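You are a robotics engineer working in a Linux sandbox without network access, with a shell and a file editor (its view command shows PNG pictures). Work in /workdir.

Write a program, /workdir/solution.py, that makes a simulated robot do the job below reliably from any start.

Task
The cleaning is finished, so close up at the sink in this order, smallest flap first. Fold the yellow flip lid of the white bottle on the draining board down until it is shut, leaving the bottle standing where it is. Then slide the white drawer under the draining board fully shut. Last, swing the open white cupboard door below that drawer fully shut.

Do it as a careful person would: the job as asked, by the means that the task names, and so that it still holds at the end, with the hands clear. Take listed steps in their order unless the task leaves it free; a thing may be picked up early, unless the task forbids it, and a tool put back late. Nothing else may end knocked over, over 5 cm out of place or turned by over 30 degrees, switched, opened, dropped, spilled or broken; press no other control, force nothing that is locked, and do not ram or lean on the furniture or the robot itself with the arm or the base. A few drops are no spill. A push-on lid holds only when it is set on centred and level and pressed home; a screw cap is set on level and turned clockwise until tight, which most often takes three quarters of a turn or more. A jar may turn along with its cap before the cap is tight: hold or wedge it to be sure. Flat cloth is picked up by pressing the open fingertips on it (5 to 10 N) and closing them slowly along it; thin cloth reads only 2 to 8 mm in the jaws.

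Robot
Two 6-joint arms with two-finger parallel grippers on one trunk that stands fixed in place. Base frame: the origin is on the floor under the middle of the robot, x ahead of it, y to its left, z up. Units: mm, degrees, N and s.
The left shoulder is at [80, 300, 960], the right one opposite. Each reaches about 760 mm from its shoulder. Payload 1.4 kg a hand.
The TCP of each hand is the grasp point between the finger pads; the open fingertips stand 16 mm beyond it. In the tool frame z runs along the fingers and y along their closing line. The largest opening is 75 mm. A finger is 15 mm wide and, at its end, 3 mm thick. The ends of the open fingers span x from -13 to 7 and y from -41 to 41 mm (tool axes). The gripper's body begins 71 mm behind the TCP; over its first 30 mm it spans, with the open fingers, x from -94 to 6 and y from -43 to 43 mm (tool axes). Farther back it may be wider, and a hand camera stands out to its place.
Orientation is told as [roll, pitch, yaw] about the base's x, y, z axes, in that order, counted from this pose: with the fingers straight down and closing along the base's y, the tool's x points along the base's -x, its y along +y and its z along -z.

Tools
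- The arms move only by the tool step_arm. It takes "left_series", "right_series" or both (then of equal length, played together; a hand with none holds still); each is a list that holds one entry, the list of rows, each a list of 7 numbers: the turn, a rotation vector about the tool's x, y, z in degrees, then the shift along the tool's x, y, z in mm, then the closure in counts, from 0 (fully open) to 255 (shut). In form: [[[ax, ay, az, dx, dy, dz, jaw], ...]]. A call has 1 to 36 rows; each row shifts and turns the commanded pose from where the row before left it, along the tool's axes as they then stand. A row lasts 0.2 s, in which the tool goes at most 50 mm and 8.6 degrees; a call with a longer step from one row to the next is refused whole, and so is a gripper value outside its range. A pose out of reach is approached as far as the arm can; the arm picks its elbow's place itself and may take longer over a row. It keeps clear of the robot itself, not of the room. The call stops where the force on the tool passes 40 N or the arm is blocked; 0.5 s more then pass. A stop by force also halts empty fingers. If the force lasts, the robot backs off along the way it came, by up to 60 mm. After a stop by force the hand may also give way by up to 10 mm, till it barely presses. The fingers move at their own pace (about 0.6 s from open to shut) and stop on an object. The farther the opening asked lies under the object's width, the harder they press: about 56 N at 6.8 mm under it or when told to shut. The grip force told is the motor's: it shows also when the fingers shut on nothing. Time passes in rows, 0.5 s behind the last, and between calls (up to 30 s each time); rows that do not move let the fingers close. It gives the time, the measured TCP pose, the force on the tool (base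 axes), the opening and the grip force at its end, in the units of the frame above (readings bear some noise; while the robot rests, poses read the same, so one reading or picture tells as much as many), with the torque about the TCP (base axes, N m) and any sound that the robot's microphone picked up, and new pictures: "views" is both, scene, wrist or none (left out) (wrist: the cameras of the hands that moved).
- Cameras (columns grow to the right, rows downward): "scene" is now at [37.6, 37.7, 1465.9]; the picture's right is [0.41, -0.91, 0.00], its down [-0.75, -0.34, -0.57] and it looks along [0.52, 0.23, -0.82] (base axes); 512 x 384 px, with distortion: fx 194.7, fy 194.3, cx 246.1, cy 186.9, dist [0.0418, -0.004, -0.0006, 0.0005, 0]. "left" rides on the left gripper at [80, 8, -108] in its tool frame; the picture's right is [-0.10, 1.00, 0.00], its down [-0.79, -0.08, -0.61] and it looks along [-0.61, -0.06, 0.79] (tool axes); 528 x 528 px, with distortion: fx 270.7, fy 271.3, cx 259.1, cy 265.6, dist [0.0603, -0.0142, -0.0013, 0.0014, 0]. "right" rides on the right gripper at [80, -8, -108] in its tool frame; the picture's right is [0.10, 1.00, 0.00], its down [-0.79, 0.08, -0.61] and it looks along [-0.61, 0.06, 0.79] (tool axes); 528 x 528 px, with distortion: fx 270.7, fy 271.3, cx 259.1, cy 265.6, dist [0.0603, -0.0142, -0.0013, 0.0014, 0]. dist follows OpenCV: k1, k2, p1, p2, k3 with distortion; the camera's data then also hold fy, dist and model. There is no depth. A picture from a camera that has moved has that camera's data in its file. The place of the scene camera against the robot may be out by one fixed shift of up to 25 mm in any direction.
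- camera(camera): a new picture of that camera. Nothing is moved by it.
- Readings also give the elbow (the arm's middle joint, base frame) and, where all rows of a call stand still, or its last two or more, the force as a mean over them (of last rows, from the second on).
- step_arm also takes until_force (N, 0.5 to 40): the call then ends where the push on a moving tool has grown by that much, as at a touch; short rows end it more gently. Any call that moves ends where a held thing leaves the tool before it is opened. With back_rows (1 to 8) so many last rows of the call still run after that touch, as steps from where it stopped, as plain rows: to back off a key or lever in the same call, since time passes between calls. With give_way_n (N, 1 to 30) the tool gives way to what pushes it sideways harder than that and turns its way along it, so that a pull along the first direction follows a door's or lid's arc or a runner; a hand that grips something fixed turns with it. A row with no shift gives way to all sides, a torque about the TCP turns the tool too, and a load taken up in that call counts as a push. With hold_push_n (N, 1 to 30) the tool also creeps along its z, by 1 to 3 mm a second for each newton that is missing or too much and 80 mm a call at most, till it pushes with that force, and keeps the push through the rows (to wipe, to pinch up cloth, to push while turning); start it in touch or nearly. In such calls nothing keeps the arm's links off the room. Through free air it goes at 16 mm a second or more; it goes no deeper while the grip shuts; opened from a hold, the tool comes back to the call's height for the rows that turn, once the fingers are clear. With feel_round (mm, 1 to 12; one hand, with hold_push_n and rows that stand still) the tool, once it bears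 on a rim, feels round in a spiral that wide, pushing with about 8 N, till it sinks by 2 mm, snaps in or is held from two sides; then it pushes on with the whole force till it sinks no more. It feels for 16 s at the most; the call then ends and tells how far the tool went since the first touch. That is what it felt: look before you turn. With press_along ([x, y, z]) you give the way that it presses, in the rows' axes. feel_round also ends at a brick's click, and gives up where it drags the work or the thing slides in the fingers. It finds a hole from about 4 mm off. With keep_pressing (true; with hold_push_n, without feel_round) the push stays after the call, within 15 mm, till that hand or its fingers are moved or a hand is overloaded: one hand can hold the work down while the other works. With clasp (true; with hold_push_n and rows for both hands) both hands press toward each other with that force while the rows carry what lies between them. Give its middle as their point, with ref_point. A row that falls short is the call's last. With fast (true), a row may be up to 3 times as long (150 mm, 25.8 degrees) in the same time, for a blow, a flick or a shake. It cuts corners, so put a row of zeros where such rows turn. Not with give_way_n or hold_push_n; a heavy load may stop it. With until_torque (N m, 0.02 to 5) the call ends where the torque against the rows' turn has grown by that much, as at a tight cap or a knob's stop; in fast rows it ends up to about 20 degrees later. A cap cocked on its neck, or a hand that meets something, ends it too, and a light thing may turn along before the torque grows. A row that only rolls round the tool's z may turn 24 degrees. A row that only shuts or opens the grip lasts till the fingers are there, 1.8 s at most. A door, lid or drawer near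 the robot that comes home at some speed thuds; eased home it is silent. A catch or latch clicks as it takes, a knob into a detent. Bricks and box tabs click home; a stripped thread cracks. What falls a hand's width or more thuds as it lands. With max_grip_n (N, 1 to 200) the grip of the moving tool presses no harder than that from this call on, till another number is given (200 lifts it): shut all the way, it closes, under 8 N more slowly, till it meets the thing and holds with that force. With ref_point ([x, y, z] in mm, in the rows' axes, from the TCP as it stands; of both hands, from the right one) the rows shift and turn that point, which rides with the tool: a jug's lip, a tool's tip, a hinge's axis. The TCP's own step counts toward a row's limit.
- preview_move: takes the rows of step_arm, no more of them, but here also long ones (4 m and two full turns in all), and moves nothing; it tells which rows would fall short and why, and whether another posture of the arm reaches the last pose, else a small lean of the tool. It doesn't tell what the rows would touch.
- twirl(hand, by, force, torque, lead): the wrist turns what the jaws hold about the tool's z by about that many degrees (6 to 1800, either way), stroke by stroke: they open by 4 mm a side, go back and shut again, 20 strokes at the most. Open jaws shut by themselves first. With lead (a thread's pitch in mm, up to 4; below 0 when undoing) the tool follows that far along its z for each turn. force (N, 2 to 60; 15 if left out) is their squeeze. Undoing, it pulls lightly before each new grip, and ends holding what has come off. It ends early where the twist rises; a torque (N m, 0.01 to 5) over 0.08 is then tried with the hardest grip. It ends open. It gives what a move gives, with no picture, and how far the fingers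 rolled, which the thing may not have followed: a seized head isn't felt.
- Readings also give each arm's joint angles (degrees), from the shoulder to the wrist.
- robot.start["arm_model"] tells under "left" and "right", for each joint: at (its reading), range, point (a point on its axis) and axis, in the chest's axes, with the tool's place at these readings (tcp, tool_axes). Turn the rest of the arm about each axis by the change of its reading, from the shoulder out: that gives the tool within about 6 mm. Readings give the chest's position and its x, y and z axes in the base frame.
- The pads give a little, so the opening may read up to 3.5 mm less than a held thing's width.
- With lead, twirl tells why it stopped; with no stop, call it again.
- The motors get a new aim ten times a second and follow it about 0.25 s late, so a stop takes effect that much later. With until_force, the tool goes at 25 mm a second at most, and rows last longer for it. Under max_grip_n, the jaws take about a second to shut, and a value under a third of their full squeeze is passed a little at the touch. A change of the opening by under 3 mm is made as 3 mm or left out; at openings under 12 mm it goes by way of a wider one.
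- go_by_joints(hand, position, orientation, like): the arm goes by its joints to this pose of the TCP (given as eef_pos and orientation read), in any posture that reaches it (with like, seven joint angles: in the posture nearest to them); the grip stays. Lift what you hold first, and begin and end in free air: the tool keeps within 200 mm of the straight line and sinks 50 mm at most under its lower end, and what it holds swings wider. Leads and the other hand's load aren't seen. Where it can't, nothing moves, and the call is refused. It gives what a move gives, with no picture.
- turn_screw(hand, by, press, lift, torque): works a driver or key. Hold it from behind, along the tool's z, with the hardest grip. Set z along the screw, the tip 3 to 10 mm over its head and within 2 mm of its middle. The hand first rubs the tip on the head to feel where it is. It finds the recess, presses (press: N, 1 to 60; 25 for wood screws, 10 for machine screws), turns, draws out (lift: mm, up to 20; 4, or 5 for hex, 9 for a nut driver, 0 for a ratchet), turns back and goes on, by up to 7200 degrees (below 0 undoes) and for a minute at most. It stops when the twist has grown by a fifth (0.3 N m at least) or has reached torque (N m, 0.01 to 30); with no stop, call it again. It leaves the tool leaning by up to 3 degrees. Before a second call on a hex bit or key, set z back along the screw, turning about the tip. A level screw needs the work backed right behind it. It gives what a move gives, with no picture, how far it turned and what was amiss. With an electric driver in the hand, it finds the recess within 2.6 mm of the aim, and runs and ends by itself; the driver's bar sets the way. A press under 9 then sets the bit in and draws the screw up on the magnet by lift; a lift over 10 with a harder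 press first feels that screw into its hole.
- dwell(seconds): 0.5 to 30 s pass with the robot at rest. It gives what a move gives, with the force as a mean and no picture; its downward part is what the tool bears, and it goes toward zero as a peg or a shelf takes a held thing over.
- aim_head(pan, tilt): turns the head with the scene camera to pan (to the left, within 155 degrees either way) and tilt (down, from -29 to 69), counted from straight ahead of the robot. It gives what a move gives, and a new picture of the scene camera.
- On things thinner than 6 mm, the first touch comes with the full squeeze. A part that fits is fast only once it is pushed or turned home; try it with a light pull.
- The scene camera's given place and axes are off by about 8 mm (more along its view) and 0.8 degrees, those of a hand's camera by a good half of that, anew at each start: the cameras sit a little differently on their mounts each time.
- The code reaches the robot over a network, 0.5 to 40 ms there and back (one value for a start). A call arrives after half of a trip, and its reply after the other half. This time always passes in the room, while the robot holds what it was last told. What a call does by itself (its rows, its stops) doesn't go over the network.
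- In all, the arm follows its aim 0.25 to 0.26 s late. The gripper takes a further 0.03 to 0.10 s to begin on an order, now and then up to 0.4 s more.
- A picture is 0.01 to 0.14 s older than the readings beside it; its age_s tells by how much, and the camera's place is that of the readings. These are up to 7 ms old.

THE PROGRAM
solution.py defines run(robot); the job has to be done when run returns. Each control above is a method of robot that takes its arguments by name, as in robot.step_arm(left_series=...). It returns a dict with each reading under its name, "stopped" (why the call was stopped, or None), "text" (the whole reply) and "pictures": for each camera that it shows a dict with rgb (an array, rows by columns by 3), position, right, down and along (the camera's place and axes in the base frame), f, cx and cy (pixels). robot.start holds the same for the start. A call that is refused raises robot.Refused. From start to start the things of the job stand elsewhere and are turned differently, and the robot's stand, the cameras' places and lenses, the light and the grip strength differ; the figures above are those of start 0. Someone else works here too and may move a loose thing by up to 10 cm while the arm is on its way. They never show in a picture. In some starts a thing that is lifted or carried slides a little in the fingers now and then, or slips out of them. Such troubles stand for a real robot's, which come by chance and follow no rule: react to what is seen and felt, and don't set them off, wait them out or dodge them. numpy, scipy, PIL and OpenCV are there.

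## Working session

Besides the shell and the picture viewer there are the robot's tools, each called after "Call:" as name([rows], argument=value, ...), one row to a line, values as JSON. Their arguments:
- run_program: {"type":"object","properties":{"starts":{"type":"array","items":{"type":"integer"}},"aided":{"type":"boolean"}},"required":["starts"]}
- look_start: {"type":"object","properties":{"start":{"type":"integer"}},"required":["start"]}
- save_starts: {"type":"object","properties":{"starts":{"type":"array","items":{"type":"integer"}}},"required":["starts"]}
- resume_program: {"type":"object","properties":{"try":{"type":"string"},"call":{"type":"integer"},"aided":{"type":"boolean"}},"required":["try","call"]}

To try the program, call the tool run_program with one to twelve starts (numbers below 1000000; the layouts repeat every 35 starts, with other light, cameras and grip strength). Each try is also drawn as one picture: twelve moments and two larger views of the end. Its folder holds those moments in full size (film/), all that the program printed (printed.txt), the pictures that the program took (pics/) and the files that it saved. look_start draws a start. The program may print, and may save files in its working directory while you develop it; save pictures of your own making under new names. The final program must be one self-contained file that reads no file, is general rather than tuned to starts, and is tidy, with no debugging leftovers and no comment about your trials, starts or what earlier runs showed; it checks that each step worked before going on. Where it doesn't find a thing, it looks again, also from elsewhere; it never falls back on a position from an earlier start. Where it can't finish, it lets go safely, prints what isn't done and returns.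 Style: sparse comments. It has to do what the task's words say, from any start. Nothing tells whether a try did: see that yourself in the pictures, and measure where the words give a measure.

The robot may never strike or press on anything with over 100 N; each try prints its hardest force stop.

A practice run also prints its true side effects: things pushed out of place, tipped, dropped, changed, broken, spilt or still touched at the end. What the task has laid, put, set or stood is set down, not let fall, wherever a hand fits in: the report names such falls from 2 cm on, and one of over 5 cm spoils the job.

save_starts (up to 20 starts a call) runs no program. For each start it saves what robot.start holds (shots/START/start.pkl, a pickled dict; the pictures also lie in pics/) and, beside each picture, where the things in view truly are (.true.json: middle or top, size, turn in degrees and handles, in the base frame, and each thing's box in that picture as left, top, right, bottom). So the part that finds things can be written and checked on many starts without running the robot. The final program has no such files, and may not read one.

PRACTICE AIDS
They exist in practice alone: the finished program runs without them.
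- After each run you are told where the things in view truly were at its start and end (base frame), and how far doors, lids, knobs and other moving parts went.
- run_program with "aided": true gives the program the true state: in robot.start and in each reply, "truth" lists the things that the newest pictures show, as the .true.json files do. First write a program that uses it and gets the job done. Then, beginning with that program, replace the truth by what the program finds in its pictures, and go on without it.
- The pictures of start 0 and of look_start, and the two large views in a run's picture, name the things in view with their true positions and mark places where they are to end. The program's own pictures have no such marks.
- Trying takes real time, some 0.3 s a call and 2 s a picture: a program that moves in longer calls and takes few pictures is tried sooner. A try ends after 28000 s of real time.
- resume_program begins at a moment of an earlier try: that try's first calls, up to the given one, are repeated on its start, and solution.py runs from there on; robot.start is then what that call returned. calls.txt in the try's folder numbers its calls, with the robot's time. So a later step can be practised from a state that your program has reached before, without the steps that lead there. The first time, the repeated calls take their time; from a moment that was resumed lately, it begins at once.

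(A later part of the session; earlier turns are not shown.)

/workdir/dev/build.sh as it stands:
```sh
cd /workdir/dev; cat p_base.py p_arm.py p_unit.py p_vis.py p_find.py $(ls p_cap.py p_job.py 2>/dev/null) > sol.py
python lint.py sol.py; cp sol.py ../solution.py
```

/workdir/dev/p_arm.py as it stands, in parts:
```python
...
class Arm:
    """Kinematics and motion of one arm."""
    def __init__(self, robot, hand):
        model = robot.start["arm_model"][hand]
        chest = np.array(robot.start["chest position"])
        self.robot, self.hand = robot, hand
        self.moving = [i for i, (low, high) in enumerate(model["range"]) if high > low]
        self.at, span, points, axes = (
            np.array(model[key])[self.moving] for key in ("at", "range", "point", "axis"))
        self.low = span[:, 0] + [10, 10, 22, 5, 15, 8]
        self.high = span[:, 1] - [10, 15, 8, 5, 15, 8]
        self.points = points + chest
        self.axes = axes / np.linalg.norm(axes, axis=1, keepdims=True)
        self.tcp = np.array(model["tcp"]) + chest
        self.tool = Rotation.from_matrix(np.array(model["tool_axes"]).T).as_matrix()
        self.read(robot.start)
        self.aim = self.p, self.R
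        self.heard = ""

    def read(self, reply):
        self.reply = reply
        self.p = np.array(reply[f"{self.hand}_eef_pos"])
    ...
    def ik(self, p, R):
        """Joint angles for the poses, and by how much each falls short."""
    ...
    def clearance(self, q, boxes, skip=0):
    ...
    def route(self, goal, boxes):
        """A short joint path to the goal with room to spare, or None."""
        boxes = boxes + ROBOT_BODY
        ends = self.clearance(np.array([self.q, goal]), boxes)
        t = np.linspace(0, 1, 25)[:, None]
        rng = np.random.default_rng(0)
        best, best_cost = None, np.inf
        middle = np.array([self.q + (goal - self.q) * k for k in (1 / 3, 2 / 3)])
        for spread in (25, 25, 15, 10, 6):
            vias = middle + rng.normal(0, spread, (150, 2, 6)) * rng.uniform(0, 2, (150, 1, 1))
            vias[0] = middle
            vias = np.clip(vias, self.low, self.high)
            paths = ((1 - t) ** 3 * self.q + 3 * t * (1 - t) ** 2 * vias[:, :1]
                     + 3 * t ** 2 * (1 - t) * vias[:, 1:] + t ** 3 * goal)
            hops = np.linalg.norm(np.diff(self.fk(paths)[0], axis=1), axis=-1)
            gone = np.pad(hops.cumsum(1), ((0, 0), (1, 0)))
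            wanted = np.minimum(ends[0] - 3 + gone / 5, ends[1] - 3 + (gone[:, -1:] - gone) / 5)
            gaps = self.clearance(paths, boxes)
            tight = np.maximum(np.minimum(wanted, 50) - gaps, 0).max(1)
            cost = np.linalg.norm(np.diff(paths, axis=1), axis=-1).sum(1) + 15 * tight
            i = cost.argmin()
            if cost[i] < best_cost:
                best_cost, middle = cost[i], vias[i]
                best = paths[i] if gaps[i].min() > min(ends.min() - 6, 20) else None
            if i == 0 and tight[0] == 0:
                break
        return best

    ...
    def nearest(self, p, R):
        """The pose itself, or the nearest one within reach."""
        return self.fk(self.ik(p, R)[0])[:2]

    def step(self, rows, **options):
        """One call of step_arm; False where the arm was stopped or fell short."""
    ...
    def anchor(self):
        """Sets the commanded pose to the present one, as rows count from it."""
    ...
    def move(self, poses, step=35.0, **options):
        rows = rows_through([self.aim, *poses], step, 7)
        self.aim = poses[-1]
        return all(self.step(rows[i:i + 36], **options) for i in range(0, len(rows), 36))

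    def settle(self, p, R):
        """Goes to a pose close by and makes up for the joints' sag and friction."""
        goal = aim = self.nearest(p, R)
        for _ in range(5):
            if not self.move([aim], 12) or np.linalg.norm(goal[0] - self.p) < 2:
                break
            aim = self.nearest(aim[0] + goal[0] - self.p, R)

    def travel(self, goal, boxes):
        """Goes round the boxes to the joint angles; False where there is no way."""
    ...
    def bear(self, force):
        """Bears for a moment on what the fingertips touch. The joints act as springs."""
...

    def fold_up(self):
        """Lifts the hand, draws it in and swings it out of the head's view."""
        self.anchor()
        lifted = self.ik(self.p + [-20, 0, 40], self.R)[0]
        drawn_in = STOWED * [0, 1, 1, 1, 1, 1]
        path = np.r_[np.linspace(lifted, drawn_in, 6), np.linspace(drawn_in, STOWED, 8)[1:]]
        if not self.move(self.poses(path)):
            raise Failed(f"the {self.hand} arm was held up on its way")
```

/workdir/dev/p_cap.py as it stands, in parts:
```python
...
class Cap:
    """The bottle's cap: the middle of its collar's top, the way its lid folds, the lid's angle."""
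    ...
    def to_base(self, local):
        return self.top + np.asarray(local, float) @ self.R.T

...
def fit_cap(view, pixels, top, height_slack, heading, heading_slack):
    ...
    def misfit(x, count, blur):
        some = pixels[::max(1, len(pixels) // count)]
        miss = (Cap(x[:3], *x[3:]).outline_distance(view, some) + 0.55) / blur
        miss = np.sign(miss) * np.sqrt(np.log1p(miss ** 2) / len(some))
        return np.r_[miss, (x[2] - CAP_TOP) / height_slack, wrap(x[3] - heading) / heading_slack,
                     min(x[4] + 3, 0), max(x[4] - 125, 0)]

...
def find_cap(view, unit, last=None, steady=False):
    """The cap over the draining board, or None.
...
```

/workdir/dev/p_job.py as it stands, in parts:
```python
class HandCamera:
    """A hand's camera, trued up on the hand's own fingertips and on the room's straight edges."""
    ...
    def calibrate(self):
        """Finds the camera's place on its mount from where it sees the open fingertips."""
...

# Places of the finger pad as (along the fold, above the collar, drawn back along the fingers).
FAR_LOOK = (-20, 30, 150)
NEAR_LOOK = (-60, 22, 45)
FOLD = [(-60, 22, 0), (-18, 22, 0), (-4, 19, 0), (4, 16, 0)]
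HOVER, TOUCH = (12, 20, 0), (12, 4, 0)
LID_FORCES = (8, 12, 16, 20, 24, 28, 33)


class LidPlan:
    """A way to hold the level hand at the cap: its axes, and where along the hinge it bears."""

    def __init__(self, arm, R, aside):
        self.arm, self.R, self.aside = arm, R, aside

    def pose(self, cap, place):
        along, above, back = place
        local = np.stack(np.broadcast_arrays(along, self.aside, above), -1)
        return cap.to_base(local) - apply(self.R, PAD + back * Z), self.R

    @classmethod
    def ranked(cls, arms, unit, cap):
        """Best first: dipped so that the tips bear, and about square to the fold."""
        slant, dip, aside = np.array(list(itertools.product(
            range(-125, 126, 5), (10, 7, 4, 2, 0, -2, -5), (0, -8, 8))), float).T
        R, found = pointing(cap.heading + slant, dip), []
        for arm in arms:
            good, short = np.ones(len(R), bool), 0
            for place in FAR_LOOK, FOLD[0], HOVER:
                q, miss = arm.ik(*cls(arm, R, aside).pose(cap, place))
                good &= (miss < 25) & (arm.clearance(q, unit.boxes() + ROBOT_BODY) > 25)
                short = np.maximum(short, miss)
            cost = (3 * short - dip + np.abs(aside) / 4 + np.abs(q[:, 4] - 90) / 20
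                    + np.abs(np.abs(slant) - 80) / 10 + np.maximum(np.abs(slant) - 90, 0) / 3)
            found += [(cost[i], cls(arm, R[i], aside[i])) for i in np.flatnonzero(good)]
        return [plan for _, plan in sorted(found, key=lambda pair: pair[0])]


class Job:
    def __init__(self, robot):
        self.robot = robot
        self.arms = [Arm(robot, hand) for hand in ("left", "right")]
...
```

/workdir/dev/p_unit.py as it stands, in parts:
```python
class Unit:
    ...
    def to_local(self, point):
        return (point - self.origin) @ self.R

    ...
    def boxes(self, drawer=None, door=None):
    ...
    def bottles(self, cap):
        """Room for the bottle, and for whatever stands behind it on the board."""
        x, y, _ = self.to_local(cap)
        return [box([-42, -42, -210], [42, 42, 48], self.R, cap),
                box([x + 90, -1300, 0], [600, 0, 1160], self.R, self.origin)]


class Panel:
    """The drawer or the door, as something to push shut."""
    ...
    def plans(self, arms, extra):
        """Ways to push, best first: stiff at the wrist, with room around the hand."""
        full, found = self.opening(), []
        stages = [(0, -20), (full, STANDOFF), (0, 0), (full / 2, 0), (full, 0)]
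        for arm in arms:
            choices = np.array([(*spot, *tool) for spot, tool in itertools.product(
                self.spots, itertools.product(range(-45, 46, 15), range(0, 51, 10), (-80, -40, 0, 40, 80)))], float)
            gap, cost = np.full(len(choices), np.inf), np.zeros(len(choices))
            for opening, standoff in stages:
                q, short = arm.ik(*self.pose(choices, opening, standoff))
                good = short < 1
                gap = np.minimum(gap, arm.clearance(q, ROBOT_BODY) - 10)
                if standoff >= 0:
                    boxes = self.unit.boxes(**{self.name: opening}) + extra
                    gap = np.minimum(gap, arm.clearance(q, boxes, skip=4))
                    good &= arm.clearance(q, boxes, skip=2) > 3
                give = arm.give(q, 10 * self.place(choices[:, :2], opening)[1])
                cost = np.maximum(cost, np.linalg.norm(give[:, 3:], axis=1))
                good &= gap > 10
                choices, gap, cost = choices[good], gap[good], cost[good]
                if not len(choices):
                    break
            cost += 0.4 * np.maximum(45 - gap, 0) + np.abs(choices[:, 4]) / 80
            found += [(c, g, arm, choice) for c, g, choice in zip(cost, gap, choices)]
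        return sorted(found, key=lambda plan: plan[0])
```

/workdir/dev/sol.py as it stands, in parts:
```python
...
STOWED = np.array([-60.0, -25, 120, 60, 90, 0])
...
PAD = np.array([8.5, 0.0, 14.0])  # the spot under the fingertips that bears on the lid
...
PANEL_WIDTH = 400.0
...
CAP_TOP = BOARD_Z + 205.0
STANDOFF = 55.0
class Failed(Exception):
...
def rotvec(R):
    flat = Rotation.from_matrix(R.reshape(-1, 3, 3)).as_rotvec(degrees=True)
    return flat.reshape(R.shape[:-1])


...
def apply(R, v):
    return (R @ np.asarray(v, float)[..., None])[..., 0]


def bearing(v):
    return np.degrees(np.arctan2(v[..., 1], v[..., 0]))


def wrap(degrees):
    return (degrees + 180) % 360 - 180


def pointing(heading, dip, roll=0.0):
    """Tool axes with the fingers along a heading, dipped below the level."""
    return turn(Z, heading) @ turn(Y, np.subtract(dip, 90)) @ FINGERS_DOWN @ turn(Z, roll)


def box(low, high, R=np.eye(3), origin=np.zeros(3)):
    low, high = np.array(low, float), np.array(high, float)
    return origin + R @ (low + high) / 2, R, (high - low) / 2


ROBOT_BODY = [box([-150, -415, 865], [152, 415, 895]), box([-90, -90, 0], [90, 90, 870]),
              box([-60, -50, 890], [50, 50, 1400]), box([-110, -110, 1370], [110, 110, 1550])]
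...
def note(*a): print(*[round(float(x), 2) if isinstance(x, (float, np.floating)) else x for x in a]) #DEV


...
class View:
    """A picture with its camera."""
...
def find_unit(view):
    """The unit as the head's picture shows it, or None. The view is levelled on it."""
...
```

```bash
cd /workdir/dev && sed -i 's/some) + 0.55)/some) + 0.4)/' p_cap.py && python - <<'E'
s=open('p_job.py').read()
i=s.index('# Places of the finger pad')
s=s[:i]+'''# Places of the finger pad as (along the fold, above the collar, drawn back along the fingers).
FAR_LOOK = (-20, 30, 150)
NEAR_LOOK = (-60, 22, 45)
FOLD = [(-60, 22, 0), (-18, 22, 0), (-4, 19, 0), (4, 16, 0)]
HOVER, TOUCH = (12, 20, 0), (12, 4, 0)
LID_FORCES = (8, 12, 16, 20, 24, 28, 33)


class LidPlan:
    """A way to hold the level hand at the cap: its axes, and where along the hinge it bears."""

    def __init__(self, arm, R, aside):
        self.arm, self.R, self.aside = arm, R, aside

    def pose(self, cap, place):
        along, above, back = place
        local = np.stack(np.broadcast_arrays(along, self.aside, above), -1)
        return cap.to_base(local) - apply(self.R, PAD + back * Z), self.R

    @classmethod
    def ranked(cls, arms, unit, cap, in_use):
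        """Best first: dipped so that the tips bear, and about square to the fold."""
        slant, dip, aside = np.array(list(itertools.product(
            range(-125, 126, 5), (10, 7, 4, 2, 0, -2), (0, -8, 8))), float).T
        R, found = pointing(cap.heading + slant, dip), []
        for arm in arms:
            good, short = np.ones(len(R), bool), 0
            for place, slack in (FAR_LOOK, 5), (FOLD[0], 60), (HOVER, 60):
                q, miss = arm.ik(*cls(arm, R, aside).pose(cap, place))
                good &= (miss < slack) & (arm.clearance(q, unit.boxes() + ROBOT_BODY) > 25)
                short = np.maximum(short, miss)
            cost = (3 * short - dip + np.abs(aside) / 4 + np.abs(q[:, 4] - 90) / 20 - 5 * (arm is in_use)
                    + np.abs(np.abs(slant) - 80) / 10 + np.maximum(np.abs(slant) - 90, 0) / 3)
            found += [(cost[i], cls(arm, R[i], aside[i])) for i in np.flatnonzero(good)]
        return [plan for _, plan in sorted(found, key=lambda pair: pair[0])]


class Job:
    def __init__(self, robot):
        self.robot = robot
        self.arms = [Arm(robot, hand) for hand in ("left", "right")]
        self.cameras = {arm: HandCamera(arm) for arm in self.arms}
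        self.pan = robot.start["head pan, tilt"][0]
        self.head_shift = np.zeros(3)
        self.unit = self.cap = None
        self.lid_clicked = False

    def obstacles(self):
        return self.unit.boxes() + self.unit.bottles(self.cap)

    def stow(self, but=None):
        for arm in self.arms:
            if arm is but or np.abs(arm.q - STOWED).max() < 8:
                continue
            if self.unit is None:
                arm.fold_up()
            elif not arm.travel(STOWED, self.obstacles()):
                arm.back_off()
                if not arm.travel(STOWED, self.obstacles()):
                    raise Failed(f"there is no way back for the {arm.hand} arm")

    def head_views(self):
        """Pictures from the head that show the unit, in one direction after another."""
        self.stow()
        for turned, tilt in (0, 52), (-15, 45), (15, 58), (-40, 50), (40, 50), (-80, 50), (80, 50):
            reply = self.robot.aim_head(pan=float(np.clip(self.pan + turned, -150, 150)), tilt=tilt)
            view = View(reply["pictures"]["scene"])
            view.position += self.head_shift
            unit = find_unit(view)
            note('unit', unit and (unit.origin[:2], round(unit.yaw.item(), 1), unit.drawer.item(), unit.door.item()), view.fits[0][:4]) #DEV
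            if unit:
                self.unit = unit
                yield view

    def survey(self):
        view = next(self.head_views(), None)
        if view is None:
            raise Failed("the sink unit is not to be seen")
        return view

    def search_cap(self):
        """Looks for the cap with the head, and failing that with a hand."""
        self.cap = None
        for view in itertools.islice(self.head_views(), 3):
            self.cap = find_cap(view, self.unit)
            if self.cap:
                note(' cap', self.cap.top, wrap(self.cap.heading - self.unit.yaw), self.cap.angle, self.cap.misfit) #DEV
                return
        if self.unit is None:
            raise Failed("the sink unit is not to be seen")
        middle = Cap(self.unit.to_base([150, -PANEL_WIDTH / 2, CAP_TOP]), self.unit.yaw, 90)
        for arm, slant in itertools.product(self.arms, (0, -35, 35)):
            R = pointing(self.unit.yaw + slant, 20)
            q, short = arm.ik(middle.top + 30 * Z - 260 * R[:, 2], R)
            self.stow(but=arm)
            if short < 1 and arm.clearance(q, self.obstacles()) > 20 and arm.travel(q, self.obstacles()):
                self.cap = find_cap(self.cameras[arm].view(self.unit), self.unit, middle)
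                if self.cap:
                    return
        raise Failed("the bottle's cap is not to be seen")

    def look_at_cap(self, plan, steady=False):
        """Updates the cap from the hand's camera and tells how far it was from its place."""
        for _ in range(2):
            cap = find_cap(self.cameras[plan.arm].view(self.unit), self.unit, self.cap, steady)
            if cap:
                break
        else:
            raise Failed("the hand does not see the bottle's cap")
        moved = np.linalg.norm(cap.top - self.cap.top) + abs(wrap(cap.heading - self.cap.heading)) / 3
        self.cap = cap
        note(' look', cap.top, 'hd', wrap(cap.heading - self.unit.yaw), 'ang', cap.angle, 'mis', cap.misfit, 'pad', (plan.arm.p + plan.arm.R @ PAD - cap.top) @ cap.R, 'dip', -np.degrees(np.arcsin((self.cameras[plan.arm].tilt @ plan.arm.R)[2, 2])), 'tilt', rotvec(self.cameras[plan.arm].tilt) @ plan.R, TRUE(plan.arm.reply)) #DEV
        return moved

    def check_cap(self, plan):
        if self.look_at_cap(plan, steady=True) > 15:
            raise Failed("the bottle is not where it was")

    def approach_cap(self):
        """Comes up to the cap in steps, and starts over if it is not where it was."""
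        arm, moved = None, np.inf
        for _ in range(8):
            for plan in LidPlan.ranked(self.arms, self.unit, self.cap, arm)[:6]:
                place = NEAR_LOOK if plan.arm is arm and moved < 60 else FAR_LOOK
                self.stow(but=plan.arm)
                if plan.arm.travel(plan.arm.ik(*plan.pose(self.cap, place))[0], self.obstacles()):
                    break
            else:
                raise Failed("the bottle is out of reach")
            note('plan', plan.arm.hand, 'slant', wrap(bearing(plan.R[:, 2]) - self.cap.heading), 'dip', -np.degrees(np.arcsin(plan.R[2, 2])), plan.aside) #DEV
            arm = plan.arm
            if place is FAR_LOOK and self.cameras[arm].shift is None:
                self.cameras[arm].calibrate()
            moved = self.look_at_cap(plan)
            if place is NEAR_LOOK and moved < 15:
                return plan
        raise Failed("the bottle does not stay in one place")

    def fold_lid(self, plan):
        """Strokes over the lid from behind its hinge."""
        arm = plan.arm
        arm.settle(*plan.pose(self.cap, FOLD[0]))
        self.check_cap(plan)
        arm.move([arm.nearest(*plan.pose(self.cap, place)) for place in FOLD[1:]], 7)
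        self.check_cap(plan)
        if self.cap.angle > 45:
            raise Failed("the lid did not fold down")

    def touch_lid(self, plan):
        """Lays the fingertips on the lid near its free edge, unless they lie there."""
        arm = plan.arm

        def miss(place):
            return arm.nearest(*plan.pose(self.cap, place))[0] - arm.p

        for _ in range(4):
            if "click" in arm.heard or np.linalg.norm(miss(TOUCH)[:2]) < 4 and self.cap.angle < 10:
                return
            arm.move([arm.nearest(arm.aim[0] + miss(HOVER) * Z, plan.R)], 7)
            arm.settle(*plan.pose(self.cap, HOVER))
            arm.move([arm.nearest(arm.aim[0] - (HOVER[1] - TOUCH[1]) * Z, plan.R)], 5)
            self.check_cap(plan)
        if "click" not in arm.heard and np.linalg.norm(miss(TOUCH)[:2]) > 7:
            raise Failed("the fingers could not be laid on the lid")

    def press_lid(self, plan):
        """Presses harder and harder until the catch takes."""
        for force in LID_FORCES:
            self.touch_lid(plan)
            if "click" not in plan.arm.heard:
                plan.arm.bear(-force * Z)
                note('press', force, plan.arm.heard) #DEV
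            if "click" in plan.arm.heard:
                return
            self.check_cap(plan)

    def lid_is_shut(self):
        return self.cap.angle < (8 if self.lid_clicked else 1)

    def shut_lid(self):
        self.search_cap()
        plan = self.approach_cap()
        arm = plan.arm
        arm.heard = ""
        try:
            if self.cap.angle > 15:
                self.fold_lid(plan)
            if not self.lid_is_shut():
                self.press_lid(plan)
        finally:
            self.lid_clicked |= "click" in arm.heard
            lifted = arm.aim[0] + 18 * Z
            for back in 0, 130:
                arm.move([arm.nearest(lifted - back * plan.R[:, 2], plan.R)], 20)
        self.check_cap(plan)
        if not self.lid_is_shut():
            raise Failed("the lid does not snap shut")
        self.match_head_to_hand()

    def match_head_to_hand(self):
        """Takes out the head camera's shift, from where it and the hand see the cap."""
        cap = find_cap(self.survey(), self.unit)
        if cap and np.linalg.norm((self.cap.top - cap.top)[:2]) < 45:
            shift = (self.cap.top - cap.top) * [1, 1, 0]
            self.head_shift += shift
            self.unit.origin += shift
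            note('head shift', shift, self.unit.origin) #DEV

    def push(self, panel, force):
        """Eases the panel home with the shut fingertips until it goes no farther."""
        opening, inward = panel.opening(), self.unit.R[:, 0]
        for _, arm, choice in panel.plans(self.arms, self.unit.bottles(self.cap))[:6]:
            if arm.travel(arm.ik(*panel.pose(choice, opening, STANDOFF))[0], self.obstacles()):
                break
        else:
            raise Failed(f"the {panel.name} is out of reach")
        note('push', panel.name, arm.hand, choice, force) #DEV
        arm.heard = ""
        path = [panel.pose(choice, opening * share, 15) for share in (1, 0.5, 0)]
        free, stalls = arm.move(path, 6, until_force=20 + force / 2), 0
        note('   main', self.unit.to_local(arm.tip), arm.force @ self.unit.R, arm.heard, TRUE(arm.reply)) #DEV
        for standoff in range(8, -42, -7):
            if not free or stalls == 2:
                break
            before = arm.tip
            free = arm.move([arm.nearest(*panel.pose(choice, 0, standoff))], 4, until_force=15)
            stalls = stalls + 1 if (arm.tip - before) @ inward < 3.5 else 0
            note('  ', standoff, self.unit.to_local(arm.tip), arm.force @ self.unit.R, arm.heard, TRUE(arm.reply)) #DEV
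        if force:
            arm.bear(force * inward)
        arm.move([arm.nearest(arm.p - STANDOFF * inward, arm.aim[1])], 15)

    def shut_panel(self, name, leeway):
        for force in 0, 15, 25, 33:
            self.push(Panel(self.unit, name), force)
            self.survey()
            if getattr(self.unit, name) < leeway:
                return
        raise Failed(f"the {name} does not go fully shut")

    def attempt(self, step, tries=3):
        """Runs a step until it works, looking afresh each time."""
        for again in range(tries):
            try:
                if again:
                    self.survey()
                step()
                return True
            except (Failed, self.robot.Refused) as trouble:
                print("Setback:", trouble)
                for arm in self.arms:
                    arm.anchor()
        return False


def TRUE(r): #DEV
    t = r.get('truth') or [] #DEV
    t = t['things'] if isinstance(t, dict) else t #DEV
    return [x.get('now', x['centre']) for x in t if x['name'] in ('cream cleaner flip lid', 'cream cleaner', 'sink drawer', 'sink left door')] or '' #DEV


def run(robot):
    job = Job(robot)
    steps = {"the bottle's lid": job.shut_lid,
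             "the drawer": lambda: job.shut_panel("drawer", 9),
             "the cupboard door": lambda: job.shut_panel("door", 4)}
    undone = list(itertools.dropwhile(lambda name: job.attempt(steps[name]), steps))
    if undone:
        job.attempt(job.stow)
        print("Not shut:", ", ".join(undone))
    else:
        print("The lid, the drawer and the door are shut.")
'''
open('p_job.py','w').write(s)

s=open('p_unit.py').read()
s=s.replace('''        """Room for the bottle, and for whatever stands behind it on the board."""
        x, y, _ = self.to_local(cap)
        return [box([-42, -42, -210], [42, 42, 48], self.R, cap),
                box([x + 90, -1300, 0], [600, 0, 1160], self.R, self.origin)]
''','''        """Room for the bottle, and for whatever stands behind it on the board."""
        front = self.to_local(cap.top)[0] + 90 if cap else 0
        behind = [box([front, -1300, 0], [600, 0, 1160], self.R, self.origin)]
        return behind + [box([-42, -42, -210], [42, 42, 48], self.R, cap.top)] if cap else behind
''').replace('''            found += [(c, g, arm, choice) for c, g, choice in zip(cost, gap, choices)]
''','''            found += [(c, arm, choice) for c, choice in zip(cost, choices)]
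''')
open('p_unit.py','w').write(s)

s=open('p_arm.py').read()
s=s.replace('''        rng = np.random.default_rng(0)
''','').replace("rng.normal","self.rng.normal").replace("* rng.uniform","* self.rng.uniform").replace('''        self.heard = ""

    def read''','''        self.heard = ""
        self.rng = np.random.default_rng(0)

    def read''').replace('''    def fold_up(self):''','''    def back_off(self):
        self.anchor()
        self.move([self.nearest(self.p - STANDOFF * self.R[:, 2], self.R)], 15)

    def fold_up(self):''')
open('p_arm.py','w').write(s)
E
sh build.sh
```

```text
(no output)
```

Call:
run_program(starts=[10,24,23], aided=true)

```text
start 10: the program ran to its end; ended at 583 s after 395 calls; force stops 0; side effects: none; picture: runs/018_start10/film.png
truly, at the start (base frame, mm): cream cleaner flip lid middle [761.0, -115.0, 1085.0], turned to 100.0 degrees (shut 0.0, open 150.0); sink drawer middle [666.0, -154.0, 734.0], slid to 60.0 (shut 0.0, open 334.0); sink left door middle [558.0, -33.0, 390.0], turned to 20.0 degrees (shut 0.0, open 95.0); dish brush middle [642.0, -270.0, 724.0], turned 135.0 degrees; chain oil middle [781.0, -435.0, 970.0], turned -145.0 degrees; sink middle door middle [314.0, -375.0, 467.0], turned to 0.0 degrees (shut 0.0, open 95.0); cream cleaner middle [781.0, -96.0, 962.0], turned 135.0 degrees
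truly, at the end (base frame, mm): cream cleaner flip lid middle [780.0, -96.0, 1071.0], turned to 5.3 degrees (shut 0.0, open 150.0); sink drawer middle [666.0, -154.0, 734.0], slid to 60.0 (shut 0.0, open 334.0); sink left door middle [558.0, -33.0, 390.0], turned to 20.0 degrees (shut 0.0, open 95.0); tap spout middle [394.0, -784.0, 1055.0], turned to 0.0 degrees (shut -65.0, open 15.0); hot tap middle [502.0, -762.0, 915.0], turned to -0.0 degrees (shut 0.0, open 120.0); cold tap middle [416.0, -848.0, 915.0], turned to 0.0 degrees (shut 0.0, open 120.0)
truly, parts that move: cream cleaner flip lid turns from 0 (shut) to 150 (open) degrees: 100 at the start, 4.7 to 100 on the way, 5.3 at the end; sink drawer slides from 0 (shut) to 334 (open) mm: 60 at the start, 60 to 60 on the way, 60 at the end; sink left door turns from 0 (shut) to 95 (open) degrees: 20 at the start, 20 to 20 on the way, 20 at the end; sink middle door turns from 0 (shut) to 95 (open) degrees: 0 at the start, 0 to 0 on the way, 0 at the end; tap spout turns from -65 (shut) to 15 (open) degrees: 0 at the start, 0 to 0 on the way, 0 at the end; cold tap turns from 0 (shut) to 120 (open) degrees: 0 at the start, 0 to 0 on the way, 0 at the end; hot tap turns from 0 (shut) to 120 (open) degrees: -0 at the start, -0 to -0 on the way, -0 at the end; bike cleaner trigger turns from 0 (shut) to 22 (open) degrees: -0 at the start, -0 to -0 on the way, -0 at the end
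.4  1. ] [5.3, 60.0, 20.0, [780.0, -96.0, 962.0]]
press 12 
 look [ 782.1  -94.1 1060.1] hd 79.73 ang 11.95 mis 0.86 pad [12.8  6.6 14.1] dip -1.73 tilt [-0.7 -0.5  1. ] [5.2, 60.0, 20.0, [780.0, -96.0, 962.0]]
   step 3 stopped in row 3 (right hand): the arm was blocked (hand on something outside); the commanded pose is now the measured one []
 look [ 780.8  -94.1 1059.5] hd 81.55 ang 9.55 mis 0.83 pad [10.1  7.5 15.8] dip -1.49 tilt [-0.6 -0.4  1. ] [5.3, 60.0, 20.0, [780.0, -96.0, 962.0]]
press 16 
 look [ 781.2  -93.8 1059.3] hd 81.26 ang 10.57 mis 0.83 pad [11.8  7.3 14.8] dip -1.58 tilt [-0.5 -0.4  1.1] [5.2, 60.0, 20.0, [780.0, -96.0, 962.0]]
   step 4 stopped in row 4 (right hand): the arm was blocked (hand on something outside); the commanded pose is now the measured one []
 look [ 787.3  -92.9 1062.6] hd 78.31 ang 26.29 mis 1.66 pad [ 5.6 10.  18.3] dip -12.79 tilt [-0.8 -0.5  0.8] [5.3, 60.0, 20.0, [781.0, -96.0, 962.0]]
   step 7 stopped in row 7 (right hand): the arm was blocked (hand on something outside); the commanded pose is now the measured one []
 look [ 781.5  -95.9 1059.4] hd 78.22 ang 12.06 mis 1.04 pad [ 4.6 12.2 13.9] dip -3.57 tilt [-0.7 -0.5  1. ] [5.2, 60.0, 20.0, [780.0, -96.0, 962.0]]
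   step 4 stopped in row 4 (right hand): the arm was blocked (hand on something outside); the commanded pose is now the measured one []
 look [ 787.5  -94.9 1062.2] hd 73.09 ang 28.79 mis 1.46 pad [ 6.7 12.3 20. ] dip -14.61 tilt [-0.9 -0.4  0.8] [5.3, 60.0, 20.0, [780.0, -96.0, 962.0]]
 look [ 781.4  -96.6 1060.7] hd 74.28 ang 8.11 mis 0.95 pad [ 5.   9.1 13.3] dip -1.19 tilt [-0.8 -0.4  1. ] [5.2, 60.0, 20.0, [780.0, -96.0, 962.0]]
Setback: the fingers could not be laid on the lid
   travel right [ 1.8 -2.4  1.8]
unit (array([742.,  82.]), -45.1, 61.5, 20.5) [170, 46, 67, 57]
unit (array([740.9,  81.3]), -45.1, 61.5, 20.75) [172, 47, 68, 57]
 cap [ 779.9  -75.6 1064. ] 36.23 116.96 0.12
   travel right [-2.8 -0.8 -2.6]
plan right slant 25.0 dip -2.0 -8.0
 look [ 793.4  -94.  1061.8] hd 128.46 ang 4.8 mis 0.56 pad [-49.1 177.2  24.3] dip -2.0 tilt [-0.6 -0.6  1.1] [5.3, 60.0, 20.0, [780.0, -96.0, 962.0]]
   travel right [-1.9  0.9  4.2]
plan right slant -75.0 dip -2.0 8.0
 look [ 788.8  -95.2 1061.9] hd -164.59 ang 2.84 mis 0.41 pad [18.2 82.9 24.8] dip -2.96 tilt [-0.9 -0.5  1.1] [5.3, 60.0, 20.0, [780.0, -96.0, 962.0]]
Setback: the bottle is out of reach
   travel right [ 0.3 -2.9  2.2]
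Not shut: the bottle's lid, the drawer, the cupboard door

start 24: the program ran to its end; ended at 275 s after 205 calls; force stops 0; side effects: cream cleaner tipped; cream cleaner was pushed out of place; picture: runs/018_start24/film.png
truly, at the start (base frame, mm): cream cleaner flip lid middle [776.0, -171.0, 1085.0], turned to 100.0 degrees (shut 0.0, open 150.0); sink drawer middle [737.0, -154.0, 734.0], slid to 60.0 (shut 0.0, open 334.0); sink left door middle [629.0, -33.0, 390.0], turned to 20.0 degrees (shut 0.0, open 95.0); dish brush middle [712.0, -270.0, 724.0], turned 135.0 degrees; sink middle door middle [385.0, -375.0, 467.0], turned to 0.0 degrees (shut 0.0, open 95.0); cream cleaner middle [795.0, -152.0, 962.0], turned 135.0 degrees
truly, at the end (base frame, mm): cream cleaner flip lid middle [675.0, -348.0, 882.0], turned to 0.0 degrees (shut 0.0, open 150.0); sink drawer middle [737.0, -154.0, 734.0], slid to 60.0 (shut 0.0, open 334.0); sink left door middle [629.0, -33.0, 390.0], turned to 20.0 degrees (shut 0.0, open 95.0); tap spout middle [465.0, -784.0, 1055.0], turned to 0.0 degrees (shut -65.0, open 15.0)
truly, parts that move: cream cleaner flip lid turns from 0 (shut) to 150 (open) degrees: 100 at the start, -0 to 100 on the way, 0 at the end; sink drawer slides from 0 (shut) to 334 (open) mm: 60 at the start, 60 to 60 on the way, 60 at the end; sink left door turns from 0 (shut) to 95 (open) degrees: 20 at the start, 20 to 20 on the way, 20 at the end; sink middle door turns from 0 (shut) to 95 (open) degrees: 0 at the start, 0 to 0 on the way, 0 at the end; tap spout turns from -65 (shut) to 15 (open) degrees: 0 at the start, 0 to 0 on the way, 0 at the end; bike cleaner trigger turns from 0 (shut) to 22 (open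) degrees: -0 at the start, -0 to -0 on the way, -0 at the end; chain oil button slides from 0 (shut) to 4 (open) mm: -0 at the start, -0 to -0 on the way, -0 at the end; glass cleaner trigger turns from 0 (shut) to 22 (open) degrees: -0 at the start, -0 to -0 on the way, -0 at the end
 hd 72.44 ang 18.7 mis 1.07 pad [-5.3  6.3 12. ] dip -9.4 tilt [-0.3 -1.2  2.1] [4.7, 60.0, 20.0, [795.0, -153.0, 962.0]]
 look [ 815.1 -152.1 1052.2] hd 71.28 ang 18.03 mis 1.03 pad [-6.   4.9 10.5] dip -6.03 tilt [-0.2 -2.6  1.9] [4.8, 60.0, 20.0, [796.0, -152.0, 962.0]]
 look [ 814.3 -150.8 1051.5] hd 73.1 ang 15.92 mis 1.02 pad [-5.5  4.2 10.9] dip -7.02 tilt [-0.2 -2.6  2. ] [4.8, 60.0, 20.0, [796.0, -152.0, 962.0]]
Setback: the fingers could not be laid on the lid
   travel right [ 5.6 -1.4  1.3]
unit (array([831.8,  56.1]), -45.3, 60.0, 20.5) [179, 58, 64, 58]
unit (array([831.7,  56.4]), -45.3, 61.5, 20.75) [182, 59, 65, 59]
 cap [ 813.9 -153.9 1064. ] 34.13 115.06 0.12
   travel right [-1.8 -3.6  1.1]
plan right slant 35.0 dip 0.0 8.0
 look [ 825.2 -145.7 1051.7] hd 71.44 ang 11.53 mis 0.29 pad [-178.    19.7   43.7] dip -2.28 tilt [ 0.2 -2.7  1.4] [4.8, 60.0, 20.0, [796.0, -153.0, 962.0]]
   travel right [-2.6 -2.   0.2]
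plan right slant -15.0 dip -2.0 8.0
 look [ 813.5 -150.7 1051.8] hd 111.22 ang 5.16 mis 0.39 pad [-60.6  74.3  20.6] dip -4.15 tilt [ 0.1 -2.7  2.3] [4.8, 60.0, 20.0, [796.0, -153.0, 962.0]]
   travel right [-2.6 -2.3  3.5]
plan right slant -70.0 dip -2.0 8.0
 look [ 810.4 -151.6 1051.2] hd 100.58 ang 5.06 mis 0.43 pad [-84.3  34.6  24.9] dip -5.02 tilt [ 0.2 -2.8  3.1] [4.8, 60.0, 20.0, [796.0, -153.0, 962.0]]
 look [ 813.2 -152.9 1054.4] hd 97.54 ang 18.32 mis 1.47 pad [-17.4  31.4  -9.5] dip -4.65 tilt [ 0.1 -2.6  3.3] [4.8, 60.0, 20.0, [796.0, -153.0, 962.0]]
 look [ 812.5 -153.7 1052.5] hd 89.37 ang 16.55 mis 1.4 pad [-1.6 16.5 10.1] dip -6.48 tilt [-0.1 -2.8  3.3] [4.7, 60.0, 20.0, [796.0, -153.0, 962.0]]
 look [ 811.6 -154.  1051.7] hd 80.09 ang 14.22 mis 1.16 pad [-5.  15.8 10.9] dip -6.34 tilt [-0.1 -2.6  3.4] [4.8, 60.0, 20.0, [796.0, -153.0, 962.0]]
 look [ 819.7 -154.6 1053.4] hd 74.78 ang 24.69 mis 1.6 pad [-8.1 18.3  8.8] dip -12.55 tilt [-0.5 -2.8  3.4] [4.3, 60.0, 20.0, [798.0, -152.0, 962.0]]
press 8 click
Setback: the hand does not see the bottle's cap
   travel right [ 3.1 -2.5  0.6]
unit (array([832.8,  57.2]), -45.3, 61.5, 20.5) [182, 59, 64, 59]
unit (array([830.7,  57.3]), -45.3, 61.5, 20.75) [184, 59, 65, 60]
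unit (array([834.3,  57.2]), -45.2, 63.0, 20.75) [176, 57, 64, 55]
unit (array([831.5,  54.5]), -45.4, 60.0, 20.75) [182, 57, 66, 58]
   travel right [-3.3 -2.9 -0.7]
Setback: the bottle's cap is not to be seen
   travel right [ 0.5 -0.2  4.2]
Not shut: the bottle's lid, the drawer, the cupboard door

start 23: the program ran to its end; ended at 143 s after 89 calls; force stops 0; side effects: none; picture: runs/018_start23/film.png
truly, at the start (base frame, mm): cream cleaner flip lid middle [720.0, -13.0, 1085.0], turned to 100.0 degrees (shut 0.0, open 150.0); sink drawer middle [680.0, -37.0, 734.0], slid to 60.0 (shut 0.0, open 334.0); sink left door middle [518.0, -29.0, 390.0], turned to 20.0 degrees (shut 0.0, open 95.0); dish brush middle [745.0, -138.0, 724.0], turned -180.0 degrees; dresser right drawer middle [745.0, 459.0, 750.0], slid to 0.0 (shut 0.0, open 322.0); cream cleaner middle [720.0, 14.0, 962.0], turned -180.0 degrees
truly, at the end (base frame, mm): cream cleaner flip lid middle [720.0, 14.0, 1069.0], turned to -0.0 degrees (shut 0.0, open 150.0); sink drawer middle [740.0, -37.0, 734.0], slid to -0.0 (shut 0.0, open 334.0); sink left door middle [587.0, -38.0, 390.0], turned to 0.0 degrees (shut 0.0, open 95.0)
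truly, parts that move: cream cleaner flip lid turns from 0 (shut) to 150 (open) degrees: 100 at the start, -0 to 100 on the way, -0 at the end; sink drawer slides from 0 (shut) to 334 (open) mm: 60 at the start, -0 to 60 on the way, -0 at the end; sink left door turns from 0 (shut) to 95 (open) degrees: 20 at the start, 0 to 20 on the way, 0 at the end; dresser right drawer slides from 0 (shut) to 322 (open) mm: 0 at the start, 0 to 0 on the way, 0 at the end; bike cleaner trigger turns from 0 (shut) to 22 (open) degrees: -0 at the start, -0 to -0 on the way, -0 at the end; glass cleaner trigger turns from 0 (shut) to 22 (open) degrees: -0 at the start, -0 to -0 on the way, -0 at the end; chain oil button slides from 0 (shut) to 4 (open) mm: -0 at the start, -0 to -0 on the way, -0 at the end; sink middle door turns from 0 (shut) to 95 (open) degrees: 0 at the start, 0 to 0 on the way, 0 at the end
 1.1 -2.1] [5.1, 60.0, 20.0, [720.0, 14.0, 962.0]]
 look [ 719.7   11.7 1068.8] hd 93.0 ang 4.85 mis 0.35 pad [ 9.7  7.4 12.9] dip 7.59 tilt [ 0.3  1.1 -2.1] [5.0, 60.0, 20.0, [720.0, 14.0, 962.0]]
press 8 
 look [ 719.6   12.3 1068.5] hd 93.36 ang 4.87 mis 0.4 pad [ 7.6  9.4 13.7] dip 8.45 tilt [ 0.5  1.6 -1.7] [5.1, 60.0, 20.0, [720.0, 14.0, 962.0]]
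 look [ 718.9   13.9 1068.5] hd 93.6 ang 4.49 mis 0.53 pad [13.4  2.4 12.7] dip 5.84 tilt [ 0.5  1.4 -1.8] [4.8, 60.0, 20.0, [720.0, 14.0, 962.0]]
 look [ 718.6   13.8 1068. ] hd 94.36 ang 4.69 mis 0.58 pad [14.8  2.3 13.2] dip 5.18 tilt [ 0.6  1.1 -1.9] [4.8, 60.0, 20.0, [720.0, 14.0, 962.0]]
 look [ 719.2   13.3 1068.5] hd 95.26 ang 4.38 mis 0.5 pad [14.   5.1 12.9] dip 6.14 tilt [ 0.4  1.2 -2. ] [4.8, 60.0, 20.0, [720.0, 14.0, 962.0]]
press 12 click
 look [ 717.5   15.7 1068.1] hd 94.72 ang 0.52 mis 0.21 pad [-11.6 131.5  26.6] dip 8.83 tilt [ 0.5  1.  -2.1] [-0.0, 60.0, 20.0, [720.0, 14.0, 962.0]]
   travel right [ 2.6 -3.   1.1]
unit (array([597.6, 160. ]), 0.6, 61.5, 20.75) [197, 70, 72, 55]
head shift [-16.5   8.7   0. ] [581.  168.7   0. ]
   travel right [-2.5  2.7  3.4]
push drawer right [-90. 780. -15.  10.   0.] 0
   main [-22.2 -89.8 783.7] [-6.7 -6.1  4.1]  [-0.0, 21.2, 20.0, [720.0, 14.0, 962.0]]
   8 [ -8.4 -90.5 786.5] [-5.5 -5.   2.7] thud [-0.0, 0.3, 20.0, [720.0, 14.0, 962.0]]
   1 [ -2.3 -88.5 786.1] [-5.3 -6.5  3.3] thud [-0.0, 0.3, 20.0, [720.0, 14.0, 962.0]]
   -6 [ -0.8 -88.6 785.4] [-9.  -6.4  4.1] thud [-0.0, -0.0, 20.0, [720.0, 14.0, 962.0]]
   -13 [  0.1 -88.7 784.8] [-15.5  -9.9   6.4] thud [-0.0, -0.0, 20.0, [720.0, 14.0, 962.0]]
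   travel right [ 2.5 -3.8  0.6]
unit (array([581.1, 168.6]), 0.5, 1.5, 20.75) [198, 71, 67, 59]
   travel right [ 2.1 -0.7  0.5]
push door right [-290.  600.  -15.   20.   40.] 0
   main [ -12.8 -288.8  604.8] [-2.4  0.   3.6] click [-0.0, -0.0, 0.0, [720.0, 14.0, 962.0]]
   8 [  -6.2 -288.4  605.1] [-4.  -1.   6.1] click [-0.0, -0.0, -0.0, [720.0, 14.0, 962.0]]
   1 [  -5.9 -287.8  601.7] [-7.6 -1.2  6.3] click [-0.0, -0.0, -0.0, [720.0, 14.0, 962.0]]
   step 2 stopped in row 2 (right hand): the force on the tool changed by as much as was asked; the commanded pose now lies on the row's line, as far along as the tool got []
   -6 [  -6.3 -286.3  596.8] [ 0.4 -0.  -1.2] click [-0.0, -0.0, 0.0, [720.0, 14.0, 962.0]]
   travel right [-0.5 -0.4 -3.8]
unit (array([582.1, 167.6]), 0.5, -3.0, 0.75) [192, 71, 67, 53]
The lid, the drawer and the door are shut.
```

```bash
cd /workdir && cut -c1-200 runs/018_start10/printed.txt | head -36; echo; cut -c1-200 runs/018_start24/printed.txt | head -24; ls runs/018_start10/pics | head -40 | tr '\n' ' '
```

```text
unit (array([740.9,  81.2]), -45.1, 61.5, 20.75) [173, 47, 69, 57]
 cap [ 777.9  -73.4 1064. ] 87.9 99.73 0.16
   travel right [-3.7 -0.3 -1.1]
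plan right slant -30.0 dip -2.0 8.0
calib True [ 5.7  1.1 -5. ]
 look [ 792.7  -94.6 1061.2] hd 86.4 ang 103.32 mis 0.49 pad [-151.2  106.8   28.9] dip -2.81 tilt [-0.6 -0.6  1.1] [100.0, 60.0, 20.0, [781.0, -96.0, 962.0]]
   travel right [-2.5 -2.2  3.5]
plan right slant -20.0 dip -2.0 8.0
 look [ 786.2  -96.5 1060.7] hd 91.19 ang 94.53 mis 0.56 pad [-97.3  29.1  24.2] dip -2.78 tilt [-0.7 -0.5  1. ] [100.0, 60.0, 20.0, [781.0, -96.0, 962.0]]
 look [ 786.7  -92.4 1061.9] hd 90.3 ang 98.17 mis 0.53 pad [-62.    4.3  20.9] dip -2.91 tilt [-0.5 -0.4  1. ] [100.0, 60.0, 20.0, [781.0, -96.0, 962.0]]
 look [ 782.7  -93.7 1060.2] hd 86.19 ang 35.79 mis 1.21 pad [ 5.6  8.1 25.6] dip -3.09 tilt [-0.6 -0.4  1. ] [26.8, 60.0, 20.0, [781.0, -96.0, 962.0]]
 look [ 786.3  -92.5 1061.1] hd 82.47 ang 17.58 mis 1.23 pad [10.8  9.4 13.3] dip -5.39 tilt [-0.7 -0.4  0.9] [5.2, 60.0, 20.0, [781.0, -96.0, 962.0]]
 look [ 786.   -93.1 1057.6] hd 80.99 ang 30.39 mis 1.83 pad [12.5  8.4 18.9] dip -14.01 tilt [-0.8 -0.8  0.7] [5.2, 60.0, 20.0, [780.0, -96.0, 962.0]]
   step 1 stopped in row 1 (right hand): the arm was blocked (hand on something outside); the commanded pose is now the measured one []
 look [ 785.7  -94.2 1061.1] hd 81.54 ang 18.13 mis 1.18 pad [14.8  8.1 13.7] dip -4.98 tilt [-0.7 -0.4  0.9] [5.2, 60.0, 20.0, [781.0, -96.0, 962.0]]
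 look [ 784.8  -95.9 1060.4] hd 82.08 ang 21.62 mis 1.2 pad [13.3  8.9 14.8] dip -7.7 tilt [-0.8 -0.5  0.9] [5.2, 60.0, 20.0, [780.0, -97.0, 962.0]]
press 8 
 look [ 785.1  -97.8 1060.6] hd 81.26 ang 22.07 mis 1.24 pad [12.   9.7 14.8] dip -8.19 tilt [-0.9 -0.5  0.8] [5.2, 60.0, 20.0, [779.0, -97.0, 962.0]]
 look [ 785.7  -96.6 1061. ] hd 82.57 ang 16.62 mis 1.18 pad [12.   6.4 13.3] dip -4.39 tilt [-0.8 -0.4  1. ] [5.1, 60.0, 20.0, [781.0, -96.0, 962.0]]
 look [ 784.   -94.3 1060.9] hd 82.86 ang 14.55 mis 1.1 pad [12.3  5.7 13.7] dip -3.27 tilt [-0.6 -0.3  1. ] [5.2, 60.0, 20.0, [781.0, -96.0, 962.0]]
 look [ 786.5  -92.2 1062.2] hd 82.63 ang 16.32 mis 1.19 pad [10.5  7.4 12.3] dip -4.33 tilt [-0.6 -0.3  0.9] [5.2, 60.0, 20.0, [781.0, -96.0, 962.0]]
   step 2 stopped in row 2 (right hand): the arm was blocked (hand on something outside); the commanded pose is now the measured one []
 look [ 785.2  -93.9 1061.1] hd 82.16 ang 15.66 mis 1.12 pad [10.   7.8 12.9] dip -3.6 tilt [-0.6 -0.4  1. ] [5.2, 60.0, 20.0, [781.0, -96.0, 962.0]]
press 12 
 look [ 788.5  -94.4 1062.8] hd 82.12 ang 21.34 mis 1.17 pad [ 8.8  9.  11.2] dip -3.82 tilt [-0.6 -0.4  1. ] [5.2, 60.0, 20.0, [781.0, -96.0, 962.0]]
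   step 2 stopped in row 2 (right hand): the arm was blocked (hand on something outside); the commanded pose is now the measured one []
 look [ 785.1  -94.3 1061. ] hd 82.27 ang 16.01 mis 1.07 pad [11.4  7.5 13.3] dip -3.74 tilt [-0.6 -0.4  1. ] [5.2, 60.0, 20.0, [781.0, -96.0, 962.0]]
 look [ 787.1  -93.4 1062.2] hd 82.31 ang 17.91 mis 1.21 pad [11.4  7.9 12.3] dip -5.1 tilt [-0.6 -0.4  0.9] [5.2, 60.0, 20.0, [781.0, -96.0, 962.0]]
   step 2 stopped in row 2 (right hand): the arm was blocked (hand on something outside); the commanded pose is now the measured one []
 look [ 784.8  -94.8 1060.4] hd 82.19 ang 15.38 mis 1.1 pad [11.   7.8 14.3] dip -3.69 tilt [-0.6 -0.4  1. ] [5.3, 60.0, 20.0, [781.0, -96.0, 962.0]]
 look [ 788.   -93.1 1062.8] hd 81.47 ang 17.91 mis 1.17 pad [10.7  8.4 11.7] dip -5.05 tilt [-0.7 -0.5  1. ] [5.2, 60.0, 20.0, [781.0, -96.0, 962.0]]
press 16 
 look [ 784.3  -92.9 1060.3] hd 82.01 ang 16.43 mis 1.25 pad [11.5  7.2 13.5] dip -4.54 tilt [-0.6 -0.4  1. ] [5.2, 60.0, 20.0, [781.0, -96.0, 962.0]]
 look [ 787.3  -91.3 1062.2] hd 82.05 ang 18.98 mis 1.09 pad [11.3  8.3 12.6] dip -6.08 tilt [-0.6 -0.4  0.9] [5.2, 60.0, 20.0, [781.0, -96.0, 962.0]]
   step 3 stopped in row 3 (right hand): the arm was blocked (hand on something outside); the commanded pose is now the measured one []
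 look [ 783.8  -95.8 1059.9] hd 81.4 ang 14.44 mis 1.11 pad [14.3  8.5 15.8] dip -3.59 tilt [-0.7 -0.4  1. ] [5.3, 60.0, 20.0, [781.0, -96.0, 962.0]]

unit (array([831.7,  56.4]), -45.3, 60.0, 20.5) [184, 59, 65, 60]
 cap [ 817.  -153.6 1064. ] 85.29 101.18 0.2
   travel right [-3.1 -0.4 -0.8]
plan right slant -35.0 dip 0.0 8.0
calib True [ 4.9 -3.7 -1.4]
 look [ 812.2 -152.5 1050.4] hd 88.28 ang 100.79 mis 0.58 pad [-137.2   98.6   45.1] dip -2.65 tilt [ 0.2 -2.8  2.9] [100.0, 60.0, 20.0, [795.0, -152.0, 962.0]]
   travel right [-3.  -1.4  1.7]
plan right slant -25.0 dip -2.0 0.0
 look [ 813.7 -151.  1051.5] hd 88.87 ang 100.68 mis 0.68 pad [-105.9   20.3   20.2] dip -4.36 tilt [-0.  -2.7  1.7] [100.0, 60.0, 20.0, [795.0, -152.0, 962.0]]
 look [ 812.3 -148.1 1052. ] hd 89.05 ang 100.73 mis 0.88 pad [-59.6  -3.1  22.9] dip -5.26 tilt [ 0.2 -2.7  1.8] [100.0, 60.0, 20.0, [795.0, -152.0, 962.0]]
 look [ 816.2 -148.3 1052.4] hd 81.77 ang 41.59 mis 1.14 pad [-5.   5.  21.5] dip -5.36 tilt [ 0.1 -2.7  2. ] [26.6, 60.0, 20.0, [796.0, -152.0, 962.0]]
 look [ 820.2 -143.3 1052.3] hd 80.28 ang 24.24 mis 1.67 pad [-6.1  6.3 11.4] dip -13.01 tilt [-0.1 -2.9  2. ] [4.6, 60.0, 20.0, [798.0, -150.0, 962.0]]
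   step 3 stopped in row 3 (right hand): the arm was blocked (hand on something outside); the commanded pose is now the measured one []
 look [ 815.1 -148.8 1052. ] hd 77.98 ang 19.49 mis 1.19 pad [-1.1  8.2 11.5] dip -8.79 tilt [ 0.1 -2.7  2. ] [4.7, 60.0, 20.0, [796.0, -152.0, 962.0]]
 look [ 815.9 -152.  1052.4] hd 80.0 ang 15.76 mis 1.21 pad [-2.1 10.1 11.9] dip -5.91 tilt [-0.2 -2.6  2. ] [4.8, 60.0, 20.0, [796.0, -152.0, 962.0]]
 look [ 816.5 -151.8 1052.8] hd 80.26 ang 16.55 mis 1.22 pad [-5.6  7.9 12.2] dip -5.87 tilt [-0.2 -2.6  2. ] [4.8, 60.0, 20.0, [796.0, -152.0, 962.0]]
press 8 
 look [ 816.5 -151.3 1052.6] hd 78.19 ang 16.04 mis 1.08 pad [-4.5  7.  10.9] dip -7.03 tilt [-0.3 -2.6  2. ] [4.7, 60.0, 20.0, [797.0, -152.0, 962.0]]
 look [ 814.8 -149.8 1052.4] hd 78.44 ang 15.45 mis 1.11 pad [-2.4  5.9 10.8] dip -5.98 tilt [-0.1 -2.6  2. ] [4.8, 60.0, 20.0, [796.0, -152.0, 962.0]]
 look [ 821.  -146.9 1053. ] hd 74.83 ang 22.23 mis 1.46 pad [-7.3  6.5 10.8] dip -11.72 tilt [-0.2 -2.8  2. ] [4.6, 60.0, 20.0, [798.0, -151.0, 962.0]]
   step 4 stopped in row 4 (right hand): the arm was blocked (hand on something outside); the commanded pose is now the measured one []
   step 3 stopped in row 3 (right hand): the arm was blocked (hand on something outside); the commanded pose is now the measured one []
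 look [ 815.5 -150.2 1053. ] hd 72.08 ang 17.52 mis 1.11 pad [ 1.3  5.9 11.4] dip -6.84 tilt [-0.2 -2.5  2. ] [4.7, 60.0, 20.0, [796.0, -152.0, 962.0]]
 look [ 815.6 -149.7 1052.3] hd 72.3 ang 17.91 mis 1.06 pad [-2.5  5.1 11.3] dip -7.66 tilt [-0.1 -2.7  2. ] [4.7, 60.0, 20.0, [796.0, -152.0, 962.0]]
000_left.json 000_left.png 000_right.json 000_right.png 000_scene.json 000_scene.png 006_scene.json 006_scene.png 011_right.json 011_right.png 013_right.json 013_right.png 017_right.json 017_right.png 021_right.json 021_right.png 024_right.json 024_right.png 032_right.json 032_right.png 042_right.json 042_right.png 052_right.json 052_right.png 062_right.json 062_right.png 066_right.json 066_right.png 073_right.json 073_right.png 083_right.json 083_right.png 089_right.json 089_right.png 100_right.json 100_right.png 104_right.json 104_right.png 114_right.json 114_right.png 
```

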